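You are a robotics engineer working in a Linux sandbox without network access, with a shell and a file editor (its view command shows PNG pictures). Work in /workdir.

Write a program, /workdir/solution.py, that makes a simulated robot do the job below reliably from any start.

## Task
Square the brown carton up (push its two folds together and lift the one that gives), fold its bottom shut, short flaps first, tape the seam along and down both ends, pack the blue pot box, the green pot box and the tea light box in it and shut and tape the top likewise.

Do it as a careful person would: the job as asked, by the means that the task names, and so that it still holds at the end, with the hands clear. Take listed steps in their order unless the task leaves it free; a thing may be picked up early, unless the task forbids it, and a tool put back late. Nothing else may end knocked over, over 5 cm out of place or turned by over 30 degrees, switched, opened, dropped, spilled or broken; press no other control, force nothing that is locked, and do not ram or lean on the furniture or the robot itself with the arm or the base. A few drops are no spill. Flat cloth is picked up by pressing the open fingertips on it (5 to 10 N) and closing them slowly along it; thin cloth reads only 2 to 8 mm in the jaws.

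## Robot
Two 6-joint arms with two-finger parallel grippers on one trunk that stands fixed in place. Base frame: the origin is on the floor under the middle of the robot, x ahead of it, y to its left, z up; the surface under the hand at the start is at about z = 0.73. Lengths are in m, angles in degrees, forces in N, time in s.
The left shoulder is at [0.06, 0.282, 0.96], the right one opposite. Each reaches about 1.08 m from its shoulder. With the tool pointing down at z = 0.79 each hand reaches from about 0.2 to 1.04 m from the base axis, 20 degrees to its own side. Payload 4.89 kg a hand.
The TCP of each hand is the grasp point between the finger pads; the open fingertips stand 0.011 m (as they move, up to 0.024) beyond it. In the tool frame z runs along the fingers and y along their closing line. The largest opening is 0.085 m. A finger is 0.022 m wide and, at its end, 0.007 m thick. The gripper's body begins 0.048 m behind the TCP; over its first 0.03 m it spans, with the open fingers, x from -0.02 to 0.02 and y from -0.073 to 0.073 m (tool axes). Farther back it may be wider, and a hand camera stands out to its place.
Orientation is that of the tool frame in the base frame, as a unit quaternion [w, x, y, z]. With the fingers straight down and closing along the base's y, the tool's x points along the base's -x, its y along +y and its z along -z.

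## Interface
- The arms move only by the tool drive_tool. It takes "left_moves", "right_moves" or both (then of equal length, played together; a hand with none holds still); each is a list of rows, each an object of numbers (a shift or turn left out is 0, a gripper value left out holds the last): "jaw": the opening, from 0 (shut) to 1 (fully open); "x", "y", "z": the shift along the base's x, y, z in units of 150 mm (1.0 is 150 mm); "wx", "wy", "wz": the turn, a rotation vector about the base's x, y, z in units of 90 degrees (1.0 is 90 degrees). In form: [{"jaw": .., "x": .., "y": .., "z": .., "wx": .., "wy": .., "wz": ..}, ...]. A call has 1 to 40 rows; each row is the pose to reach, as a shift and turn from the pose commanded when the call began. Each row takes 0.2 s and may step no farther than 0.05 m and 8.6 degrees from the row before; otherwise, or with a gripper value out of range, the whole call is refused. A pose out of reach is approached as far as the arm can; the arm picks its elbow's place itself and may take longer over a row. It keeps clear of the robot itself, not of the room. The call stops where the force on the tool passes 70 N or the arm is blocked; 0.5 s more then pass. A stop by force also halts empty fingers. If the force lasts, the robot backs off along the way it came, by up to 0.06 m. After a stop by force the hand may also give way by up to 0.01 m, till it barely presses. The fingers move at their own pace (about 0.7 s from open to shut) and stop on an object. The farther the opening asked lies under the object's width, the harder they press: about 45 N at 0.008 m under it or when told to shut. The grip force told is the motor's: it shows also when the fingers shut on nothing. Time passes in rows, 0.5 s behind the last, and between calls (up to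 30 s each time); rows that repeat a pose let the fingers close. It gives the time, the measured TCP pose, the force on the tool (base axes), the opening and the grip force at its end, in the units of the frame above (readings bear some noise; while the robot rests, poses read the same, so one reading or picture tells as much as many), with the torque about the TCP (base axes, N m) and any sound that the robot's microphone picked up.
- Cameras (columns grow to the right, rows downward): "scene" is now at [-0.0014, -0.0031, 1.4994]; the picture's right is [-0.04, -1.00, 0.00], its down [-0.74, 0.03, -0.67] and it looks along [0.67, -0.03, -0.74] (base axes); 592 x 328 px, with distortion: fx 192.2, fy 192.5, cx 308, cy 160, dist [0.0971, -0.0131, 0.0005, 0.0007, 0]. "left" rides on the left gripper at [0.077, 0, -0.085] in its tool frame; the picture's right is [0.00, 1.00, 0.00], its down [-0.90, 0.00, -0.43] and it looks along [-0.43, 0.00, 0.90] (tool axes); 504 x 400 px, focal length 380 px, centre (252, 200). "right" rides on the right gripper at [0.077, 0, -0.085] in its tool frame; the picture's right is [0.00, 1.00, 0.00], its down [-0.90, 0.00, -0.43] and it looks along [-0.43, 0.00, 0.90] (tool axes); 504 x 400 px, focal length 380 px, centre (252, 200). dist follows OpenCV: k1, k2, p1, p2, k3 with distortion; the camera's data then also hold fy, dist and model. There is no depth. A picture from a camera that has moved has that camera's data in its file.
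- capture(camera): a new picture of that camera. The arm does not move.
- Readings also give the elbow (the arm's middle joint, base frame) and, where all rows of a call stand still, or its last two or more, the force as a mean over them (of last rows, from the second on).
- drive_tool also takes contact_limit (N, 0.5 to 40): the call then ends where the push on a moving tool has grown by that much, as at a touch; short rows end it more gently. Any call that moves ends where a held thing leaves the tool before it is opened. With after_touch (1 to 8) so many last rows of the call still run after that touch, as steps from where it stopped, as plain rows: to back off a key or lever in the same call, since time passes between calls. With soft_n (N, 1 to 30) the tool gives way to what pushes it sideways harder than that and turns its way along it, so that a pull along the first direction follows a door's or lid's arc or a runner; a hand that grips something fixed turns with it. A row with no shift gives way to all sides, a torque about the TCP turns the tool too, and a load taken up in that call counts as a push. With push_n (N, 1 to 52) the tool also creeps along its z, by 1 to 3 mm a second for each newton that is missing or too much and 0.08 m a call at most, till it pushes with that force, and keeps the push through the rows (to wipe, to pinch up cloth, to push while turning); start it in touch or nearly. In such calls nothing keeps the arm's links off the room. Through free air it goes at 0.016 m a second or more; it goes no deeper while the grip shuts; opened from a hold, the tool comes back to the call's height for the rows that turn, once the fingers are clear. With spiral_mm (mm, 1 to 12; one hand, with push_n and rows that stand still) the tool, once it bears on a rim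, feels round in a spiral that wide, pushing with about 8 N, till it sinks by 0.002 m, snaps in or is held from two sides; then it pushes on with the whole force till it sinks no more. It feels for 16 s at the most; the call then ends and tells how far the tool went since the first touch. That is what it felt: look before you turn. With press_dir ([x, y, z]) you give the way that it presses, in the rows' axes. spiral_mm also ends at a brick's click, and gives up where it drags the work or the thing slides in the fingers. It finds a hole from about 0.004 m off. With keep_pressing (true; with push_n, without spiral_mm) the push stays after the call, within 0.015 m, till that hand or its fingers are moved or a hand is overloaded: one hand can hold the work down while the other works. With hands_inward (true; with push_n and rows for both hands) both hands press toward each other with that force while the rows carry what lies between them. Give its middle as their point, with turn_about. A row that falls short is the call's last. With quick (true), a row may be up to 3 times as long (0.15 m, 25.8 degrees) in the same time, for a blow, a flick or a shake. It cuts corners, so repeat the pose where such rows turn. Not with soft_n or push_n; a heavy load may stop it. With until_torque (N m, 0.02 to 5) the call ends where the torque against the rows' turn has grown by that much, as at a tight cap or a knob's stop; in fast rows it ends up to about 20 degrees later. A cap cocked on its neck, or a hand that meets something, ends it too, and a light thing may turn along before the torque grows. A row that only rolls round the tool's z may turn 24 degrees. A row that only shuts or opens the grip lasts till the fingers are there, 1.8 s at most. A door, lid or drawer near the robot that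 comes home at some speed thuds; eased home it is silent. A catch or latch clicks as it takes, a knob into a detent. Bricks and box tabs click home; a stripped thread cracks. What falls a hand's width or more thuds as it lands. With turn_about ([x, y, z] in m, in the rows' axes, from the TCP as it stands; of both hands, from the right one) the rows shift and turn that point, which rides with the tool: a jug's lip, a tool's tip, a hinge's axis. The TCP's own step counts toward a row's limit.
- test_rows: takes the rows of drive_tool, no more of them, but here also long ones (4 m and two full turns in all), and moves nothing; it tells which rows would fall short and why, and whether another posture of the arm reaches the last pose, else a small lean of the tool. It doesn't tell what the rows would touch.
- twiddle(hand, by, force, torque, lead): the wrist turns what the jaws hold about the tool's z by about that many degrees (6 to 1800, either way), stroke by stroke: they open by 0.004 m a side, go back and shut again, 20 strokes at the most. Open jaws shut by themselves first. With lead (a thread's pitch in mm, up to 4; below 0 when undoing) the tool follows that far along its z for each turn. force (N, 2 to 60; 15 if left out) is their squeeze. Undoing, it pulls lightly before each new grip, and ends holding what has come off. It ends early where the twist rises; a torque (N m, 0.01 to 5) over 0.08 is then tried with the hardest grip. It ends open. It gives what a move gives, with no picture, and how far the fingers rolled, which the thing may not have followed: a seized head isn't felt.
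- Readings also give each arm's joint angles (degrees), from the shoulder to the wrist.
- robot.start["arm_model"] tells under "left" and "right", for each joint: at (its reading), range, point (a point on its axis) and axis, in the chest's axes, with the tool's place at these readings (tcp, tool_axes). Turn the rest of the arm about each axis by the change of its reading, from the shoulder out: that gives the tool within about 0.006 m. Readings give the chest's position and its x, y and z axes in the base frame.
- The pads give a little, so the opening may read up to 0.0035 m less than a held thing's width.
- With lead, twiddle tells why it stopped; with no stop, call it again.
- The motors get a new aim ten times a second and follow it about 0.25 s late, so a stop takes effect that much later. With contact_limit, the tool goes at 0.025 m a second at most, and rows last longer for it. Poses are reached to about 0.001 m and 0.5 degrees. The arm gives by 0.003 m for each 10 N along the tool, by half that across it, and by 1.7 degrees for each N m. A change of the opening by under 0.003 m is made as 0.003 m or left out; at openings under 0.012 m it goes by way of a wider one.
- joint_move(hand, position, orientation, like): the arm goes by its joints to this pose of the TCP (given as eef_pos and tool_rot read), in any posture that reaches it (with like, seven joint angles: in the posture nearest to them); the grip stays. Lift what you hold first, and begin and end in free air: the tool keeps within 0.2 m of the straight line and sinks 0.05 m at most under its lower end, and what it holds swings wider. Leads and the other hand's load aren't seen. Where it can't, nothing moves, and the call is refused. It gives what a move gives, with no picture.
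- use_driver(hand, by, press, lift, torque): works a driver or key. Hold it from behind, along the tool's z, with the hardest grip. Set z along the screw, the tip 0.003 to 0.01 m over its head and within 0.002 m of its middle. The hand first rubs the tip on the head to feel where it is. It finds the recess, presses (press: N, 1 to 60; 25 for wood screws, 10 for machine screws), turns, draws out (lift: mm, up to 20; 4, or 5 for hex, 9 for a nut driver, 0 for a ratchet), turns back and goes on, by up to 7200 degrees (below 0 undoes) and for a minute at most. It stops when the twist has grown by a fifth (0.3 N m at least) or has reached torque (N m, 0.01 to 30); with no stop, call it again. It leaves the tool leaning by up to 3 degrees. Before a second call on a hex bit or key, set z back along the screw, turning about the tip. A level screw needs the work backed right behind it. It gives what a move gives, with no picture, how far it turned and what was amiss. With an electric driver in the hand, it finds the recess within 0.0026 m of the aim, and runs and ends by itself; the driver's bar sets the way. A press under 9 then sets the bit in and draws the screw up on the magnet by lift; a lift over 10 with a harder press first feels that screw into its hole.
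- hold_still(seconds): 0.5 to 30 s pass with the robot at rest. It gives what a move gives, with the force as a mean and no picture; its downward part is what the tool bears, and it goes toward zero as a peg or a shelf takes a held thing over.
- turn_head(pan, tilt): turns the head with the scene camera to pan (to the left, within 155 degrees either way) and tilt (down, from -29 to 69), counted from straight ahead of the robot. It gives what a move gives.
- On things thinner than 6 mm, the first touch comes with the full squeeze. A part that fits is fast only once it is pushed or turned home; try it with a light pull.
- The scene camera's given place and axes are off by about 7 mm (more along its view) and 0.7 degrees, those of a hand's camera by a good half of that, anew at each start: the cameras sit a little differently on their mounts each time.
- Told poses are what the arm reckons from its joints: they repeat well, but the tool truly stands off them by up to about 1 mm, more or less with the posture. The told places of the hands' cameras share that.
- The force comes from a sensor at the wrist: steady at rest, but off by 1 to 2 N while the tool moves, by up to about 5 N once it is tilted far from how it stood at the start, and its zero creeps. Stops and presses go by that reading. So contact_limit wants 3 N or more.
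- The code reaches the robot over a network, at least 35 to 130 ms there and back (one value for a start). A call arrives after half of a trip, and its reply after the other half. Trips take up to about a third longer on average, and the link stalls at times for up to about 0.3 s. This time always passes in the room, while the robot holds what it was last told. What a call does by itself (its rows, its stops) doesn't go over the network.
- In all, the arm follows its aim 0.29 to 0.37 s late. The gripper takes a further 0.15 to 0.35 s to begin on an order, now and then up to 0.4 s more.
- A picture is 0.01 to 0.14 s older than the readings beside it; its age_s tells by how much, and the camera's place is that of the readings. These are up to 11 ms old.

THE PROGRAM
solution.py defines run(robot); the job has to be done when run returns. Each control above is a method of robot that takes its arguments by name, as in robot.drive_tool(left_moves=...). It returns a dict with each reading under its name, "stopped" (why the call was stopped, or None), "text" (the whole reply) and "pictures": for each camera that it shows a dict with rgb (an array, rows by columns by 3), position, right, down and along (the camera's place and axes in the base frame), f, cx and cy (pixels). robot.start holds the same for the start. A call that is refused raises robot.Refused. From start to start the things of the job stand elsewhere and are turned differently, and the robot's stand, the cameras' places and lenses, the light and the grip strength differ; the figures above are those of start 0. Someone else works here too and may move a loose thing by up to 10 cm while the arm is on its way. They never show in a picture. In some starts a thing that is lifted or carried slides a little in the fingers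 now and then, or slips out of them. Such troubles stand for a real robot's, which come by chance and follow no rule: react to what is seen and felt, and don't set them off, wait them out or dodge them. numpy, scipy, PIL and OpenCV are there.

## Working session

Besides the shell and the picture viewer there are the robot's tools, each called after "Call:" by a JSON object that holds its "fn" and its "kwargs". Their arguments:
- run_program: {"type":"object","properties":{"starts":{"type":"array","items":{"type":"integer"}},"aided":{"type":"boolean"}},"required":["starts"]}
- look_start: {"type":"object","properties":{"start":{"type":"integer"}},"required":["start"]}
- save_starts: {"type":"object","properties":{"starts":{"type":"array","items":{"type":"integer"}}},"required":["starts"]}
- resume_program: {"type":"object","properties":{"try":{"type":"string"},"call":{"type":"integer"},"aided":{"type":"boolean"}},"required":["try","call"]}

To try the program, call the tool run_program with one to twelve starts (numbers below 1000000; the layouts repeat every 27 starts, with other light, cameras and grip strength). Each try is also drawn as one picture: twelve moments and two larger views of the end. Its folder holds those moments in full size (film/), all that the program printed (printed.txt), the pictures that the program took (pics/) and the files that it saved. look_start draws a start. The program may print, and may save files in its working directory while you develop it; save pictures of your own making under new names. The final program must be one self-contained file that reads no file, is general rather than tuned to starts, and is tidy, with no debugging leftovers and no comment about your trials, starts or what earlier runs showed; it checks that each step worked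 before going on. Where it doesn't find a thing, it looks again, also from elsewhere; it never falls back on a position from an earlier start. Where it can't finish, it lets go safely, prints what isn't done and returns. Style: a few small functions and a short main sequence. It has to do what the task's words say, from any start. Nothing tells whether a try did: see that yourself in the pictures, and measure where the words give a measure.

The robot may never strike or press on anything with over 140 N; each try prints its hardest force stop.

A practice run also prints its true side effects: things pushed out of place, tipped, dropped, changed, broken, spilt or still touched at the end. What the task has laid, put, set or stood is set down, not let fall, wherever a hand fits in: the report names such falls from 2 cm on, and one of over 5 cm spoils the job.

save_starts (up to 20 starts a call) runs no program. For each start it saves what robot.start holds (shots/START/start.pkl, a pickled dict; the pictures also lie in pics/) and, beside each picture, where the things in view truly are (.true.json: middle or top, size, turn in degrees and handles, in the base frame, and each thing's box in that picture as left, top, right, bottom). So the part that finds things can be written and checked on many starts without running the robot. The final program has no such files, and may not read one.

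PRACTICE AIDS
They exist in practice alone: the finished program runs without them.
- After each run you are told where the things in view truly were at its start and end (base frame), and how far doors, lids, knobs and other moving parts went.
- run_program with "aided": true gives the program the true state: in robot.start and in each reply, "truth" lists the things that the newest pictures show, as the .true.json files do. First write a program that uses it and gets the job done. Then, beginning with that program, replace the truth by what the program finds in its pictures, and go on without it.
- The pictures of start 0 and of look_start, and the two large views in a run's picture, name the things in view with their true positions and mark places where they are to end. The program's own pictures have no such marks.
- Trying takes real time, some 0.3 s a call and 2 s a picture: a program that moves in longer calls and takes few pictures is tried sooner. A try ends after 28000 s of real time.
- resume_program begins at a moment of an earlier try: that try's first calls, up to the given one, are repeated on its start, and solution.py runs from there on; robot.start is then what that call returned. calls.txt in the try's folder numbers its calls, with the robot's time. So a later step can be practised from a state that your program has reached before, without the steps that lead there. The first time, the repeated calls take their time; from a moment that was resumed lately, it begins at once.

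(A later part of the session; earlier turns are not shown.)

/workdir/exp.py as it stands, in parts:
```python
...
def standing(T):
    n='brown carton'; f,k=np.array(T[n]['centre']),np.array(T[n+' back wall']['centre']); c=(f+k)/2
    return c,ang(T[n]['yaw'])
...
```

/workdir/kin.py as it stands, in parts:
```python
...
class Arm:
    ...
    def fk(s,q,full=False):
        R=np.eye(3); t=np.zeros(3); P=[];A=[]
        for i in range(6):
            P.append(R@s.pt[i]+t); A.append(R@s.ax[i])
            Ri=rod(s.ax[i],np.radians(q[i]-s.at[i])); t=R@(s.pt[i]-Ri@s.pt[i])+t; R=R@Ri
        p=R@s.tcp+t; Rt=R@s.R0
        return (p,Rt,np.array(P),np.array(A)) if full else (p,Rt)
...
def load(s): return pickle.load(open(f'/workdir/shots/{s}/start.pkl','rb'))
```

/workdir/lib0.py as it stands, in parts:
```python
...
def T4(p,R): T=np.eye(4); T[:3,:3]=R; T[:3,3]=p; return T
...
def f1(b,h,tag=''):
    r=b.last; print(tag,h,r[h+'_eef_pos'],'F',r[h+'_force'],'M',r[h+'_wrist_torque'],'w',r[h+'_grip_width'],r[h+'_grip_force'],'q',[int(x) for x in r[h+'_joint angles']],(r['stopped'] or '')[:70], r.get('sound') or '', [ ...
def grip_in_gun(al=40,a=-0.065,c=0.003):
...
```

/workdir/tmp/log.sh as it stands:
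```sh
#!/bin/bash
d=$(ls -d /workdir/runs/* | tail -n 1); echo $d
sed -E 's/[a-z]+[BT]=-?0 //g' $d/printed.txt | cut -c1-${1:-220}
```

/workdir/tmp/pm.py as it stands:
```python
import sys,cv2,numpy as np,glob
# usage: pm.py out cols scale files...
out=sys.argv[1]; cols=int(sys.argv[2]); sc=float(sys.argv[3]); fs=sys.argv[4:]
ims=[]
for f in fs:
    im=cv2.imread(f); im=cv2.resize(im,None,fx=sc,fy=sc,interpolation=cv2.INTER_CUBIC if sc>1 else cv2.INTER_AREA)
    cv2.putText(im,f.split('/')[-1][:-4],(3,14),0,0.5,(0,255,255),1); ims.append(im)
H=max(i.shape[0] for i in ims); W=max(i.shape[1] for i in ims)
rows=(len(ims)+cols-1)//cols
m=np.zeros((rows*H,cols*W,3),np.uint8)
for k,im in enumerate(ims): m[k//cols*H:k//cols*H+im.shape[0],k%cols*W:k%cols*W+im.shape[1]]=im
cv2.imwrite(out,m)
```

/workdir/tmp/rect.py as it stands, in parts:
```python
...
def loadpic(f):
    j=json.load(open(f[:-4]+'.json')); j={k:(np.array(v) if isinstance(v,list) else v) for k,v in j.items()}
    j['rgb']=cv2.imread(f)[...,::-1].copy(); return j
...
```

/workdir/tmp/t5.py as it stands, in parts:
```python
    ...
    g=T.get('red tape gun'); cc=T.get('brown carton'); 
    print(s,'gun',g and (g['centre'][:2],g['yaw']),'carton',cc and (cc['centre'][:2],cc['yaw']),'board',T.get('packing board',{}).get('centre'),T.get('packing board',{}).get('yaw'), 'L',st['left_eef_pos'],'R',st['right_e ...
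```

View /workdir/tmp/m.png

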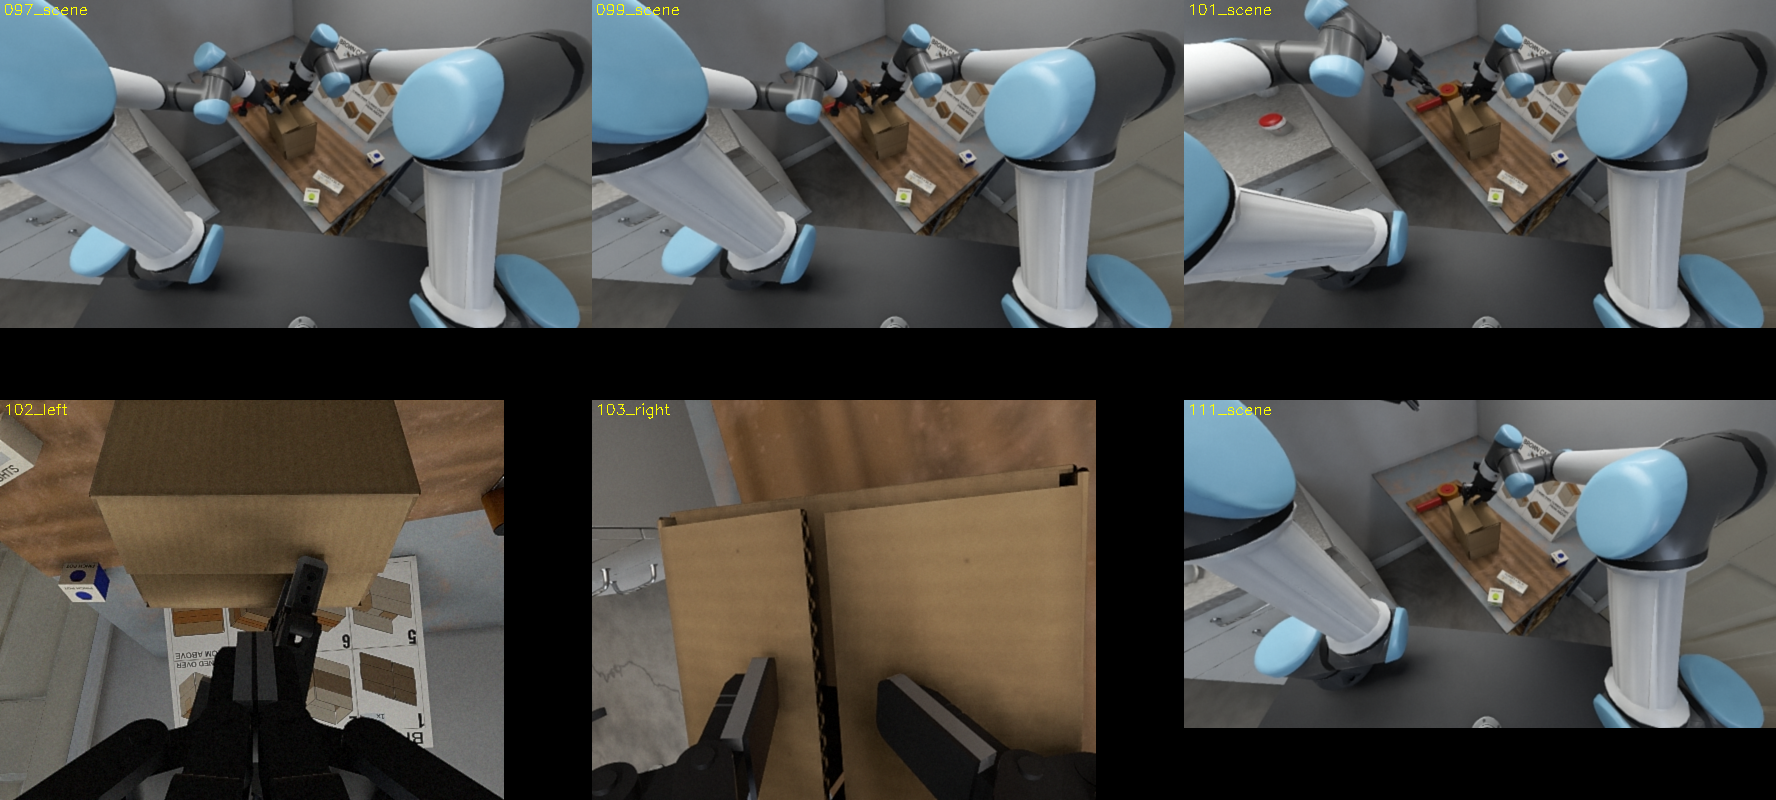

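```bash
cd /workdir; python3 - <<'E'
import sys; sys.path.insert(0,'/workdir/tmp')
from rect import *
p='runs/018_start4/pics/'
a=cv2.imread(p+'103_right.png')[200:400,60:460]; b=cv2.imread(p+'102_left.png')[100:300,150:400]
g=lambda im:(255*(im/255.)**0.6).astype(np.uint8)
m=np.hstack([cv2.resize(g(a),None,fx=3,fy=3,interpolation=cv2.INTER_CUBIC),cv2.resize(g(b),None,fx=3,fy=3,interpolation=cv2.INTER_CUBIC)])
cv2.imwrite('tmp/m.png',m)
pic=loadpic(p+'103_right.png'); print({k:v for k,v in pic.items() if k!='rgb'})
E
ls runs/018_start4/film
```

```text
{'position': array([0.6952, 0.1221, 1.0275]), 'right': array([ 0.4205, -0.8166, -0.3955]), 'down': array([-0.8414, -0.5141,  0.1668]), 'along': array([-0.3395,  0.2627, -0.9032]), 'f': 379.5, 'cx': 252.0, 'cy': 200.0, 'age_s': 0.03}
00_39s.png
01_50s.png
02_63s.png
03_70s.png
04_73s.png
05_83s.png
06_85s.png
07_88s.png
08_91s.png
09_94s.png
10_109s.png
11_109s.png
```

View /workdir/tmp/m.png

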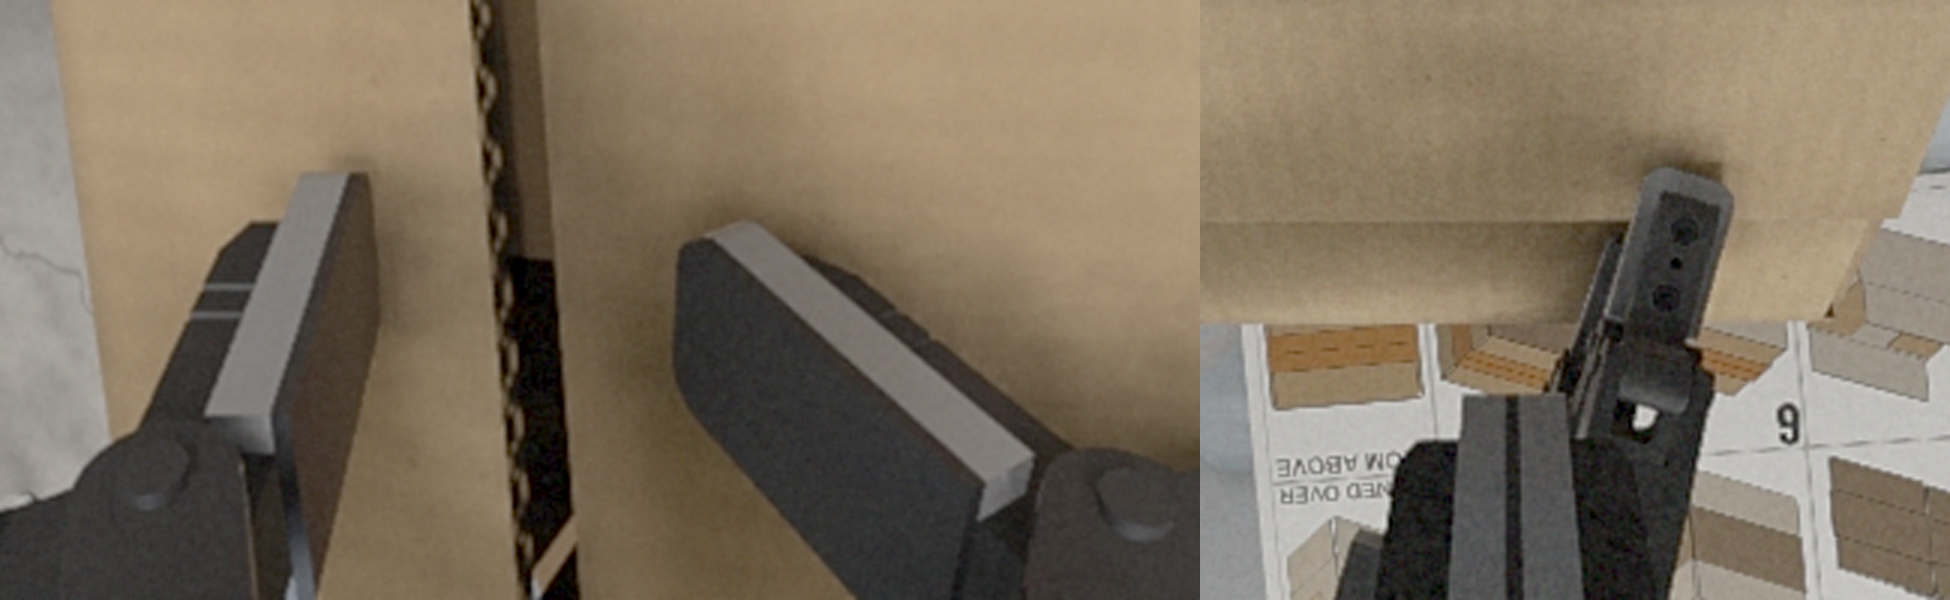

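```bash
cd /workdir
cat > core.py <<'E'
import re
import cv2
import numpy as np
from scipy.spatial.transform import Rotation

X, Y, Z = np.eye(3)
HANDS = ('left', 'right')
SIDE = {'left': 1, 'right': -1}
JOINT_RANGE = np.array([[-170, 170], [-95, 112], [2, 164], [-66, 273], [-170, 170], [-175, 175]])
inv = np.linalg.inv
norm = np.linalg.norm


class Trouble(Exception):
    """A step did not work."""


# ---------------------------------------------------------------- geometry

def unit(v):
    return np.asarray(v, float) / norm(v)


def heading(deg):
    return np.array([np.cos(np.radians(deg)), np.sin(np.radians(deg)), 0.0])


def azimuth(v):
    return np.degrees(np.arctan2(v[1], v[0]))


def wrap(deg, period=360):
    return (deg + period / 2) % period - period / 2


def sind(deg):
    return np.sin(np.radians(deg))


def cosd(deg):
    return np.cos(np.radians(deg))


def pose(p=(0, 0, 0), R=np.eye(3)):
    T = np.eye(4)
    T[:3, :3], T[:3, 3] = R, p
    return T


def shift(x=0.0, y=0.0, z=0.0):
    return pose((x, y, z))


def turn(axis, deg):
    return pose(R=Rotation.from_rotvec(unit(axis) * np.radians(deg)).as_matrix())


def pointing(z, x):
    """Orientation with its z along z and its x as near to x as can be."""
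    z = unit(z)
    x = unit(x - z * (z @ x))
    return pose(R=np.column_stack([x, np.cross(z, x), z]))


def apply(T, p):
    return np.asarray(p, float) @ T[:3, :3].T + T[:3, 3]


def rotvec(A, B):
    """The turn from A to B about base axes, in degrees."""
    return np.degrees(Rotation.from_matrix(B[:3, :3] @ A[:3, :3].T).as_rotvec())


def between(A, B, t):
    R = Rotation.from_rotvec(np.radians(rotvec(A, B)) * t).as_matrix() @ A[:3, :3]
    return pose(A[:3, 3] * (1 - t) + B[:3, 3] * t, R)


# ---------------------------------------------------------------- arm model

def arm_points(hand, q):
    """Tool pose and the arm's joints (base, elbow, wrist 1, 2, 3) at joint angles q."""
    s = SIDE[hand]
    out = heading(-s * q[0])
    side = s * np.cross(Z, out)
    base = np.array([0.06, 0.42 * s, 0.96])
    elbow = base + 0.425 * (sind(q[1]) * out + cosd(q[1]) * Z)
    wrist1 = elbow + 0.392 * (sind(q[1] + q[2]) * out + cosd(q[1] + q[2]) * Z)
    pitch = q[1] + q[2] - q[3]
    axis = cosd(pitch) * out - sind(pitch) * Z
    wrist2 = wrist1 - 0.1333 * side
    wrist3 = wrist2 + 0.1 * axis
    z = sind(q[4]) * s * np.cross(side, axis) - cosd(q[4]) * side
    T = pose(wrist3 + 0.242 * z) @ pointing(z, -axis) @ turn(Z, -s * q[5])
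    return T, (base, elbow, wrist1, wrist2, wrist3, side)


def joints(hand, T):
    """Joint angles for a tool pose in the arm's usual posture, or None."""
    s = SIDE[hand]
    z = T[:3, 2]
    d = T[:3, 3] - 0.242 * z - np.array([0.06, 0.42 * s, 0.96])
    if norm(d[:2]) < 0.2:
        return None
    pan = azimuth(d) + s * np.degrees(np.arcsin(0.1333 / norm(d[:2])))
    out = heading(pan)
    left = np.cross(Z, out)
    axis = unit(np.cross(z, left))
    far, high = (d - 0.1 * axis) @ out, (d - 0.1 * axis)[2]
    c = (far ** 2 + high ** 2 - 0.425 ** 2 - 0.392 ** 2) / (2 * 0.425 * 0.392)
    if abs(c) > 1:
        return None
    elbow = np.degrees(np.arccos(c))
    lift = np.degrees(np.arctan2(far, high) - np.arctan2(0.392 * sind(elbow), 0.425 + 0.392 * c))
    pitch = np.degrees(np.arctan2(-axis[2], axis @ out))
    swing = np.degrees(np.arctan2(z @ np.cross(left, axis), -s * z @ left))
    roll = -s * np.degrees(np.arctan2(T[:3, 0] @ np.cross(axis, z), -T[:3, 0] @ axis))
    q = np.array([-s * pan, lift, elbow, wrap(lift + elbow - pitch - 103) + 103, swing, roll])
    return q if (q > JOINT_RANGE[:, 0]).all() and (q < JOINT_RANGE[:, 1]).all() else None


# ---------------------------------------------------------------- moving

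class Arms:
    """Both arms, driven by tool poses (4 x 4, base frame)."""

    def __init__(self, robot):
        self.robot, self.last = robot, robot.start
        self.aim = {h: self.measured(h) for h in HANDS}

    def measured(self, hand):
        w, x, y, z = self.last[hand + '_tool_rot']
        return pose(self.last[hand + '_eef_pos'], Rotation.from_quat([x, y, z, w]).as_matrix())

    def force(self, hand):
        return np.array(self.last[hand + '_force'])

    def width(self, hand):
        return self.last[hand + '_grip_width']

    def _row(self, hand, T, jaw):
        step = np.r_[(T[:3, 3] - self.aim[hand][:3, 3]) / 0.15, rotvec(self.aim[hand], T) / 90]
        row = dict(zip(('x', 'y', 'z', 'wx', 'wy', 'wz'), map(float, step)))
        return row if jaw is None else dict(row, jaw=float(jaw))

    def _spaced(self, paths, step, deg):
        """The paths, from the present aim on, cut into rows that are short enough."""
        rows = {h: [] for h in paths}
        at = {h: self.aim[h] for h in paths}
        for k in range(max(map(len, paths.values()))):
            to = {h: path[min(k, len(path) - 1)] for h, path in paths.items()}
            n = max(max(norm(to[h][:3, 3] - at[h][:3, 3]) / step, norm(rotvec(at[h], to[h])) / deg) for h in paths)
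            n = max(1, int(np.ceil(n - 1e-6)))
            for h in paths:
                rows[h] += [between(at[h], to[h], (i + 1) / n) for i in range(n)]
            at = to
        return rows

    def glide(self, paths, jaw=None, step=0.035, deg=7.5, **options):
        """Go through the poses on straight lines; tells why it stopped, if it did."""
        rows = self._spaced(paths, step, deg)
        jaws = jaw if isinstance(jaw, dict) else dict.fromkeys(paths, jaw)
        while any(rows.values()):
            moves = {h + '_moves': [self._row(h, T, jaws.get(h)) for T in r[:40]] for h, r in rows.items()}
            self.last = self.robot.drive_tool(**moves, **options)
            stop = self.last['stopped']
            if not stop:
                self.aim.update({h: r[:40][-1] for h, r in rows.items()})
                rows = {h: r[40:] for h, r in rows.items()}
                continue
            self.aim.update({h: self.measured(h) for h in rows})
            at_row = re.search(r'row (\d+)', stop)
            if 'left the tool' not in stop or not at_row:
                return stop
            rows = self._spaced({h: r[int(at_row.group(1)) - 1:] for h, r in rows.items()}, 0.045, 8)
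        return None

    def swing(self, paths, jaw=None, step=0.045):
        """Go through the poses by the joints, so that no wrist runs into its stop."""
        legs = max(map(len, paths.values()))
        qs = {h: [joints(h, T) for T in [self.aim[h]] + path + path[-1:] * (legs - len(path))] for h, path in paths.items()}
        if any(q is None for path in qs.values() for q in path):
            raise Trouble('a pose is out of reach')
        rows = {h: [] for h in paths}
        for k in range(legs):
            ts = np.linspace(0, 1, 41)
            fine = {h: [arm_points(h, q[k] + (q[k + 1] - q[k]) * t)[0] for t in ts] for h, q in qs.items()}
            cost = np.max([[max(norm(A[:3, 3] - B[:3, 3]) / step, norm(rotvec(A, B)) / 8) for A, B in zip(f, f[1:])]
                           for f in fine.values()], axis=0)
            total = np.r_[0, np.cumsum(cost + 1e-6)]
            for t in np.interp(np.linspace(0, total[-1], int(total[-1] * 1.03) + 2)[1:], total, ts):
                for h, q in qs.items():
                    rows[h].append(arm_points(h, q[k] + (q[k + 1] - q[k]) * t)[0])
        return self.glide(rows, jaw, 0.049, 8.5)

    def wait(self, hands, rows=2, jaw=None):
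        return self.glide({h: [self.aim[h]] * rows for h in hands}, jaw)
E
cat > dev.py <<'E'
from core import *
np.set_printoptions(precision=4,suppress=True,linewidth=200)
def tru(r): return {t['name']:t for t in r['truth']}
def short(n): return n.replace('brown carton','').replace(' flap','').replace('bottom','B').replace('top','T').replace('wall','W').strip() or 'carton'
def state(a,cams=('scene',),tag=''):
    T={}
    for c in cams: T.update(tru(a.robot.capture(camera=c)))
    s=' '.join('%s=%d'%(short(n).replace(' ',''),round(t['now'])) for n,t in sorted(T.items()) if 'now' in t and abs(t['now'])>1.5)
    c=T.get('brown carton')
    print(tag,'|',s,'|',(c['centre'],c['yaw'],c['tilt']) if c else '',[(n,t) for n,t in T.items() if 'tape' in n and 'gun' not in n] or '')
    return T
def fs(a,tag='',hs=HANDS):
    r=a.last; o=tag
    for h in hs:
        M=a.measured(h); o+=' %s %s F%s e%.1f/%.1f w%.3f'%(h[0].upper(),r[h+'_eef_pos'],r[h+'_force'],1000*norm(M[:3,3]-a.aim[h][:3,3]),norm(rotvec(M,a.aim[h])),r[h+'_grip_width'])
    print(o,(r['stopped'] or '')[:80],[l for l in r['text'].split('\n') if 'heard' in l or 'sound' in l] or '')
def standing(T):
    n='brown carton'; f,k=np.array(T[n]['centre']),np.array(T[n+' back wall']['centre']); c=(f+k)/2
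    return c,heading(T[n]['yaw'])
def flap_hand(hinge,o,phi,r,lean,gap=0):
    R=pointing(-Z*cosd(lean)-o*sind(lean),o); n=o*cosd(phi)+Z*sind(phi)
    tip=hinge+r*(Z*cosd(phi)-o*sind(phi))+n*(0.0035+gap+0.011*abs(R[:3,0]@n))
    return pose(tip)@R@shift(z=-0.024)
def holder(top,t,s,yaw=135,lean=40,side=0,up=0):
    d=turn(Z,-yaw)[:3,:3]@t; R=pointing(-Z*cosd(lean)-d*sind(lean),-d)
    return pose(top+t*s+np.cross(t,Z)*side+Z*up)@R@shift(x=0.009,z=-0.022)
def grip_in_gun(al=40,a=-0.065,c=0.003): return shift(a,-0.018,c)@pointing([sind(al),0,-cosd(al)],np.array([cosd(al),0,sind(al)]))
ROLLER=np.array([0.139,-0.049,0.0])
def gun_at(centre,t,e):
    a=-(Z*sind(e)-t*cosd(e)); c=np.cross(Z,t); 
    return pose(centre,np.column_stack([a,np.cross(c,a),c]))@pose(-ROLLER)
E
cat > tmp/t7.py <<'E'
import sys; sys.path.insert(0,'/workdir')
from dev import *
import kin, lib0
st=kin.load(4); rs=np.random.RandomState(1)
for h in HANDS:
    A=kin.Arm(st,h)
    for i in range(3):
        q=np.array([rs.uniform(-60,60),rs.uniform(0,50),rs.uniform(40,120),rs.uniform(0,200),rs.uniform(20,160),rs.uniform(-150,150)])
        T=arm_points(h,q)[0]; print(np.abs(T-lib0.T4(*A.fk(q))).max(), joints(h,T)-q)
t=heading(31); print(gun_at(np.zeros(3),t,120)-lib0.gun_at(np.zeros(3),-Z,t,-30))
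print(grip_in_gun()-lib0.grip_in_gun())
print(np.ptp([kin.load(s)['chest position'] for s in range(27)],axis=0))
top=np.array([0.594,0.128,0.918]); print(joints('right',holder(top,t,0.06)), joints('left',pose([0.843,0.333,0.771])@turn(Z,-49.5)@grip_in_gun()))
print(joints('left',flap_hand(top,np.cross(Z,t),90,0.04,35)),joints('right',flap_hand(top,-np.cross(Z,t),90,0.04,35)))
E
python3 tmp/t7.py; sed -n 53,68p runs/018_start4/calls.txt
```

```text
0.0008257320093661424 [ 0.  0. -0. -0.  0. -0.]
0.000576114565765784 [ 0. -0. -0. -0.  0.  0.]
0.0006121607628163384 [ 0. -0.  0.  0.  0. -0.]
0.0006502271334348775 [0. 0. 0. 0. 0. 0.]
0.0005067718813601962 [ 0.  0. -0. -0. -0. -0.]
0.0006329359690935288 [ 0. -0. -0. -0.  0.  0.]
[[ 0.  0.  0. -0.]
 [ 0.  0.  0. -0.]
 [ 0. -0. -0.  0.]
 [ 0.  0.  0.  0.]]
[[0. 0. 0. 0.]
 [0. 0. 0. 0.]
 [0. 0. 0. 0.]
 [0. 0. 0. 0.]]
[0.0004 0.0003 0.0005]
[ 26.4802  38.0375  85.4957 152.1117  60.7302 138.0905] [-18.5091  45.7365 100.8544 164.034   53.4146 117.7972]
[  7.3158  15.6849 116.5107 155.6626  63.2543 -46.0306] [ 27.0191  38.8526  72.1372 108.2067  55.0967 -94.856 ]
53 63.4 s capture
54 64.5 s drive_tool
55 68.6 s drive_tool
56 70.3 s drive_tool
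57 70.3 s capture
58 72.0 s drive_tool
59 72.1 s capture
60 73.4 s drive_tool
61 73.4 s capture
62 74.5 s drive_tool
63 74.6 s capture
64 76.5 s drive_tool
65 76.5 s capture
66 80.4 s drive_tool
67 83.5 s drive_tool
68 83.5 s capture
```

```bash
cd /workdir; cat > solution.py <<'E'
import sys; sys.path.insert(0,'/workdir')
from dev import *
def run(robot):
    a=Arms(robot); T=state(a)
    c,u=standing(T); v=np.cross(Z,u); t=-u
    hinge=c+Z*0.0517; top=hinge+Z*0.0035
    def K(phis,gap=0,up=0): return {h:[shift(z=up)@flap_hand(hinge+s*v*0.07,s*v,p,0.04,35,gap) for p in phis] for h,s in zip(HANDS,(-1,1))}
    a.glide({h:[shift(z=0.03)@pose(s*u*0.05)@a.aim[h]] for h,s in zip(HANDS,(-1,1))})
    a.swing(K([0],0.025,0.08),jaw=0); a.glide(K([0],0.025)); a.glide(K(range(0,101,10))); fs(a,'long'); state(a)
    a.glide({'right':K(range(90,20,-10))['right']+K([30],0,0.06)['right']})
    a.swing({'right':[holder(top,t,0.06,side=0.025,up=0.09)]},jaw=0.6); fs(a,'over'); state(a)
    a.glide({'right':[holder(top,t,0.06,side=0.025,up=0.05),holder(top,t,0.06,side=0.008,up=0.025),holder(top,t,0.06,up=0.004)]},step=0.008); fs(a,'hold'); state(a)
    for k in range(8):
        a.glide({'right':[holder(top,t,0.06,up=-0.003*k)]*2}); fs(a,'press')
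        if a.force('right')[2]>15: break
    a.glide({'left':K([100],0,0.02)['left']+K([0],0.03,0.08)['left']}); fs(a,'left off'); state(a); robot.capture(camera='left'); robot.capture(camera='right')
    P=pose([0.843,0.333,0.771])@turn(Z,-49.5)@grip_in_gun()
    a.swing({'left':[shift(z=0.2)@P@shift(z=-0.08),P@shift(z=-0.08)]},jaw=0.6); fs(a,'pre')
    a.glide({'left':[P]},step=0.015); a.wait(['left'],5,0); fs(a,'shut')
    a.glide({'left':[shift(z=0.12)@P]},step=0.015); a.glide({'left':[shift(z=0.3)@P]});  fs(a,'up'); state(a)
    G=grip_in_gun(46,-0.065,0.002)
    a.swing({'left':[gun_at(top+t*-0.1+Z*0.08+np.cross(Z,t)*0.2,t,70)@G]}); 
    a.glide({'left':[gun_at(top+t*-0.15+Z*0.08,t,70)@G,gun_at(top+t*-0.15-Z*0.055,t,70)@G]}); a.wait(['left']); fs(a,'ready'); T=state(a,('scene','left')); print(T.get('red tape gun'),gun_at(top+t*-0.15-Z*0.055,t,70)[:3,3],top,t)
E
```

```text
(no output)
```

Call:
{"fn": "resume_program", "kwargs": {"try": "runs/017_start4", "call": 52, "aided": true}}

```text
start 4: the program crashed; ended at 108 s after 26 calls; force stops 0; side effects: carton back bottom is still touched; carton front bottom is still touched; tape gun is still touched; picture: runs/019_start4/film.png
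truly, at the start (base frame, m): brown carton middle [0.624, 0.172, 0.744], turned -131.0 degrees; blue pot box middle [0.505, -0.244, 0.763], turned -149.0 degrees; brown carton inside top [0.59, 0.202, 0.815], turned -131.0 degrees; green pot box middle [0.302, 0.008, 0.763], turned 87.0 degrees; tea light box middle [0.371, -0.048, 0.76], turned 59.0 degrees; brown carton right top flap middle [0.575, -0.01, 0.746], turned to -0.0 degrees (shut 90.0, open 0.0); brown carton back top flap middle [0.597, 0.01, 0.753], turned to 0.0 degrees (shut 90.0, open 0.0); brown carton left bottom flap middle [0.581, 0.249, 0.75], turned to 0.0 degrees (shut 90.0, open 0.0); brown carton right wall middle [0.512, 0.044, 0.746], turned to 2.0 degrees (shut 90.0, open 0.0); brown carton front bottom flap middle [0.559, 0.229, 0.744], turned to 0.0 degrees (shut 90.0, open 0.0); brown carton back wall middle [0.532, 0.067, 0.753], turned to 178.0 degrees (shut 90.0, open 0.0); brown carton left wall middle [0.644, 0.195, 0.75], turned to 2.0 degrees (shut 90.0, open 0.0); red tape gun middle [0.843, 0.333, 0.771], turned -50.0 degrees; carton leaflet middle [0.842, -0.158, 0.863], turned -138.0 degrees; brown carton left top flap middle [0.706, 0.141, 0.75], turned to 0.0 degrees (shut 90.0, open 0.0); brown carton back bottom flap middle [0.467, 0.123, 0.753], turned to 0.0 degrees (shut 90.0, open 0.0)
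truly, at the end (base frame, m): brown carton middle [0.556, 0.19, 0.863], turned -148.0 degrees; blue pot box middle [0.505, -0.244, 0.763], turned -149.0 degrees; brown carton inside top [0.593, 0.129, 0.908], turned -148.0 degrees; green pot box middle [0.302, 0.008, 0.763], turned 87.0 degrees; tea light box middle [0.369, -0.05, 0.76], turned 59.0 degrees; brown carton left bottom flap middle [0.65, 0.164, 0.904], turned to 100.2 degrees (shut 90.0, open 0.0); brown carton back bottom flap middle [0.611, 0.098, 0.914], turned to 90.9 degrees (shut 90.0, open 0.0); brown carton front bottom flap middle [0.574, 0.16, 0.913], turned to 91.0 degrees (shut 90.0, open 0.0); brown carton left wall middle [0.68, 0.182, 0.863], turned to 89.5 degrees (shut 90.0, open 0.0); red tape gun middle [0.844, 0.332, 1.065], turned -49.0 degrees; brown carton back wall middle [0.63, 0.067, 0.863], turned to 90.5 degrees (shut 90.0, open 0.0); brown carton right bottom flap middle [0.536, 0.094, 0.905], turned to 98.3 degrees (shut 90.0, open 0.0); brown carton right wall middle [0.506, 0.075, 0.863], turned to 89.5 degrees (shut 90.0, open 0.0); brown carton front top flap middle [0.556, 0.191, 0.777], turned to -0.5 degrees (shut 90.0, open 0.0); packing board middle [0.631, 0.116, 0.736], turned -135.0 degrees; brown carton right top flap middle [0.506, 0.076, 0.781], turned to -0.0 degrees (shut 90.0, open 0.0)
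truly, parts that move: brown carton right top flap turns from 90 (shut) to 0 (open) degrees: -0 at the start, -0 to -0 on the way, -0 at the end; brown carton back top flap turns from 90 (shut) to 0 (open) degrees: 0 at the start, 0 to 1.3 on the way, 1.1 at the end; brown carton left bottom flap turns from 90 (shut) to 0 (open) degrees: 0 at the start, 0 to 100.2 on the way, 100.2 at the end; brown carton right wall turns from 90 (shut) to 0 (open) degrees: 2 at the start, 2 to 89.5 on the way, 89.5 at the end; brown carton front bottom flap turns from 90 (shut) to 0 (open) degrees: 0 at the start, 0 to 91 on the way, 91 at the end; brown carton back wall turns from 90 (shut) to 0 (open) degrees: 178 at the start, 90.5 to 178 on the way, 90.5 at the end; brown carton left wall turns from 90 (shut) to 0 (open) degrees: 2 at the start, 2 to 89.5 on the way, 89.5 at the end; brown carton left top flap turns from 90 (shut) to 0 (open) degrees: 0 at the start, 0 to 0 on the way, 0 at the end
ftB=100 leftW=89 rightB=98 rightW=89 | ([0.555, 0.191, 0.863], -148.0, 90) 
over L [0.5697, 0.1676, 0.9414] F[0.8, -0.2, 6.9] e2.9/0.3 w0.000 R [0.6535, 0.1341, 1.0314] F[-1.6, 0.6, -1.9] e0.6/0.3 w0.051  
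 | backB=44 backW=91 frontB=91 leftB=100 leftW=89 rightB=98 rightW=89 | ([0.556, 0.19, 0.863], -148.0, 90) 
hold L [0.5696, 0.1677, 0.9414] F[0.9, 0.8, 6.2] e2.9/0.2 w0.000 R [0.641, 0.1549, 0.9464] F[-1.9, -1.3, 2.9] e1.7/0.4 w0.052  
 | backB=82 backW=91 frontB=91 leftB=100 leftW=89 rightB=98 rightW=89 | ([0.556, 0.19, 0.863], -148.0, 90) 
press L [0.5696, 0.1677, 0.9414] F[1.1, 0.8, 6.7] e2.9/0.2 w0.000 R [0.6406, 0.1555, 0.9429] F[-1.8, 0.2, 3.3] e2.1/0.5 w0.051  
press L [0.5696, 0.1677, 0.9414] F[0.9, 0.2, 6.6] e2.9/0.2 w0.000 R [0.6406, 0.1557, 0.9397] F[-1.8, 0.4, 2.9] e1.9/0.6 w0.052  
press L [0.5695, 0.1677, 0.9414] F[1.0, 0.4, 6.4] e2.9/0.2 w0.000 R [0.6405, 0.1556, 0.9385] F[-1.2, 0.4, 4.5] e3.7/0.4 w0.052  
press L [0.5695, 0.1676, 0.9414] F[0.8, 0.2, 6.1] e2.9/0.3 w0.000 R [0.6405, 0.1556, 0.938] F[-1.4, 0.5, 9.3] e6.2/0.2 w0.052  
press L [0.5695, 0.1676, 0.9414] F[1.6, 0.3, 5.9] e2.9/0.3 w0.000 R [0.6406, 0.1556, 0.9377] F[-2.3, 0.5, 15.2] e8.9/0.5 w0.052  
left off L [0.5263, 0.2397, 1.054] F[0.7, -0.7, 0.5] e0.5/0.2 w0.000 R [0.6406, 0.1556, 0.9377] F[-2.4, 0.5, 15.3] e8.9/0.5 w0.052  
 | backB=91 backW=90 frontB=91 leftB=100 leftW=90 rightB=98 rightW=90 | ([0.556, 0.19, 0.863], -148.0, 90) 
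pre L [0.7541, 0.4094, 0.8354] F[0.7, -1.1, 0.2] e0.6/0.4 w0.051 R [0.6406, 0.1556, 0.9377] F[-2.5, 0.5, 15.6] e8.9/0.5 w0.052  
shut L [0.7881, 0.3706, 0.7744] F[2.6, -0.9, 3.4] e1.1/0.4 w0.022 R [0.6406, 0.1556, 0.9377] F[-2.1, 0.9, 15.1] e8.9/0.5 w0.052  
up L [0.7877, 0.3709, 1.0744] F[1.0, -0.6, -3.7] e0.7/0.3 w0.022 R [0.6407, 0.1556, 0.9377] F[-2.5, 0.0, 15.5] e8.9/0.5 w0.052  
 | backB=91 backW=90 frontB=91 leftB=100 leftW=90 rightB=98 rightW=90 | ([0.556, 0.19, 0.863], -148.0, 90) 
Traceback (most recent call last):
  File "solution.py", line 22, in run
    a.swing({'left':[gun_at(top+t*-0.1+Z*0.08+np.cross(Z,t)*0.2,t,70)@G]});
    ~~~~~~~^^^^^^^^^^^^^^^^^^^^^^^^^^^^^^^^^^^^^^^^^^^^^^^^^^^^^^^^^^^^^^^
  File "/workdir/core.py", line 183, in swing
    raise Trouble('a pose is out of reach')
core.Trouble: a pose is out of reach
```

```bash
cd /workdir; bash tmp/log.sh 400| head -50; tail -n 4 runs/019_start4/calls.txt; p=runs/019_start4/pics; python3 tmp/pm.py tmp/m.png 3 1.0 $(ls $p/*.png | tail -n 6)
```

```text
/workdir/runs/019_start4
 | backW=90 leftB=100 leftW=90 rightB=98 rightW=90 | ([0.554, 0.193, 0.863], -149.0, 90) 
long L [0.5694, 0.1684, 0.9423] F[-1.1, 2.7, 8.2] e3.8/0.2 w0.000 R [0.6134, 0.0949, 0.9426] F[1.8, -2.1, 5.2] e4.1/0.4 w0.000  
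 | backB=89 backW=91 frontB=89 leftB=100 leftW=89 rightB=98 rightW=89 | ([0.555, 0.191, 0.863], -148.0, 90) 
over L [0.5697, 0.1676, 0.9414] F[0.8, -0.2, 6.9] e2.9/0.3 w0.000 R [0.6535, 0.1341, 1.0314] F[-1.6, 0.6, -1.9] e0.6/0.3 w0.051  
 | backB=44 backW=91 frontB=91 leftB=100 leftW=89 rightB=98 rightW=89 | ([0.556, 0.19, 0.863], -148.0, 90) 
hold L [0.5696, 0.1677, 0.9414] F[0.9, 0.8, 6.2] e2.9/0.2 w0.000 R [0.641, 0.1549, 0.9464] F[-1.9, -1.3, 2.9] e1.7/0.4 w0.052  
 | backB=82 backW=91 frontB=91 leftB=100 leftW=89 rightB=98 rightW=89 | ([0.556, 0.19, 0.863], -148.0, 90) 
press L [0.5696, 0.1677, 0.9414] F[1.1, 0.8, 6.7] e2.9/0.2 w0.000 R [0.6406, 0.1555, 0.9429] F[-1.8, 0.2, 3.3] e2.1/0.5 w0.051  
press L [0.5696, 0.1677, 0.9414] F[0.9, 0.2, 6.6] e2.9/0.2 w0.000 R [0.6406, 0.1557, 0.9397] F[-1.8, 0.4, 2.9] e1.9/0.6 w0.052  
press L [0.5695, 0.1677, 0.9414] F[1.0, 0.4, 6.4] e2.9/0.2 w0.000 R [0.6405, 0.1556, 0.9385] F[-1.2, 0.4, 4.5] e3.7/0.4 w0.052  
press L [0.5695, 0.1676, 0.9414] F[0.8, 0.2, 6.1] e2.9/0.3 w0.000 R [0.6405, 0.1556, 0.938] F[-1.4, 0.5, 9.3] e6.2/0.2 w0.052  
press L [0.5695, 0.1676, 0.9414] F[1.6, 0.3, 5.9] e2.9/0.3 w0.000 R [0.6406, 0.1556, 0.9377] F[-2.3, 0.5, 15.2] e8.9/0.5 w0.052  
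left off L [0.5263, 0.2397, 1.054] F[0.7, -0.7, 0.5] e0.5/0.2 w0.000 R [0.6406, 0.1556, 0.9377] F[-2.4, 0.5, 15.3] e8.9/0.5 w0.052  
 | backB=91 backW=90 frontB=91 leftB=100 leftW=90 rightB=98 rightW=90 | ([0.556, 0.19, 0.863], -148.0, 90) 
pre L [0.7541, 0.4094, 0.8354] F[0.7, -1.1, 0.2] e0.6/0.4 w0.051 R [0.6406, 0.1556, 0.9377] F[-2.5, 0.5, 15.6] e8.9/0.5 w0.052  
shut L [0.7881, 0.3706, 0.7744] F[2.6, -0.9, 3.4] e1.1/0.4 w0.022 R [0.6406, 0.1556, 0.9377] F[-2.1, 0.9, 15.1] e8.9/0.5 w0.052  
up L [0.7877, 0.3709, 1.0744] F[1.0, -0.6, -3.7] e0.7/0.3 w0.022 R [0.6407, 0.1556, 0.9377] F[-2.5, 0.0, 15.5] e8.9/0.5 w0.052  
 | backB=91 backW=90 frontB=91 leftB=100 leftW=90 rightB=98 rightW=90 | ([0.556, 0.19, 0.863], -148.0, 90) 
Traceback (most recent call last):
  File "solution.py", line 22, in run
    a.swing({'left':[gun_at(top+t*-0.1+Z*0.08+np.cross(Z,t)*0.2,t,70)@G]});
    ~~~~~~~^^^^^^^^^^^^^^^^^^^^^^^^^^^^^^^^^^^^^^^^^^^^^^^^^^^^^^^^^^^^^^^
  File "/workdir/core.py", line 183, in swing
    raise Trouble('a pose is out of reach')
core.Trouble: a pose is out of reach
75 103.6 s drive_tool
76 105.9 s drive_tool
77 107.8 s drive_tool
78 107.8 s capture
```

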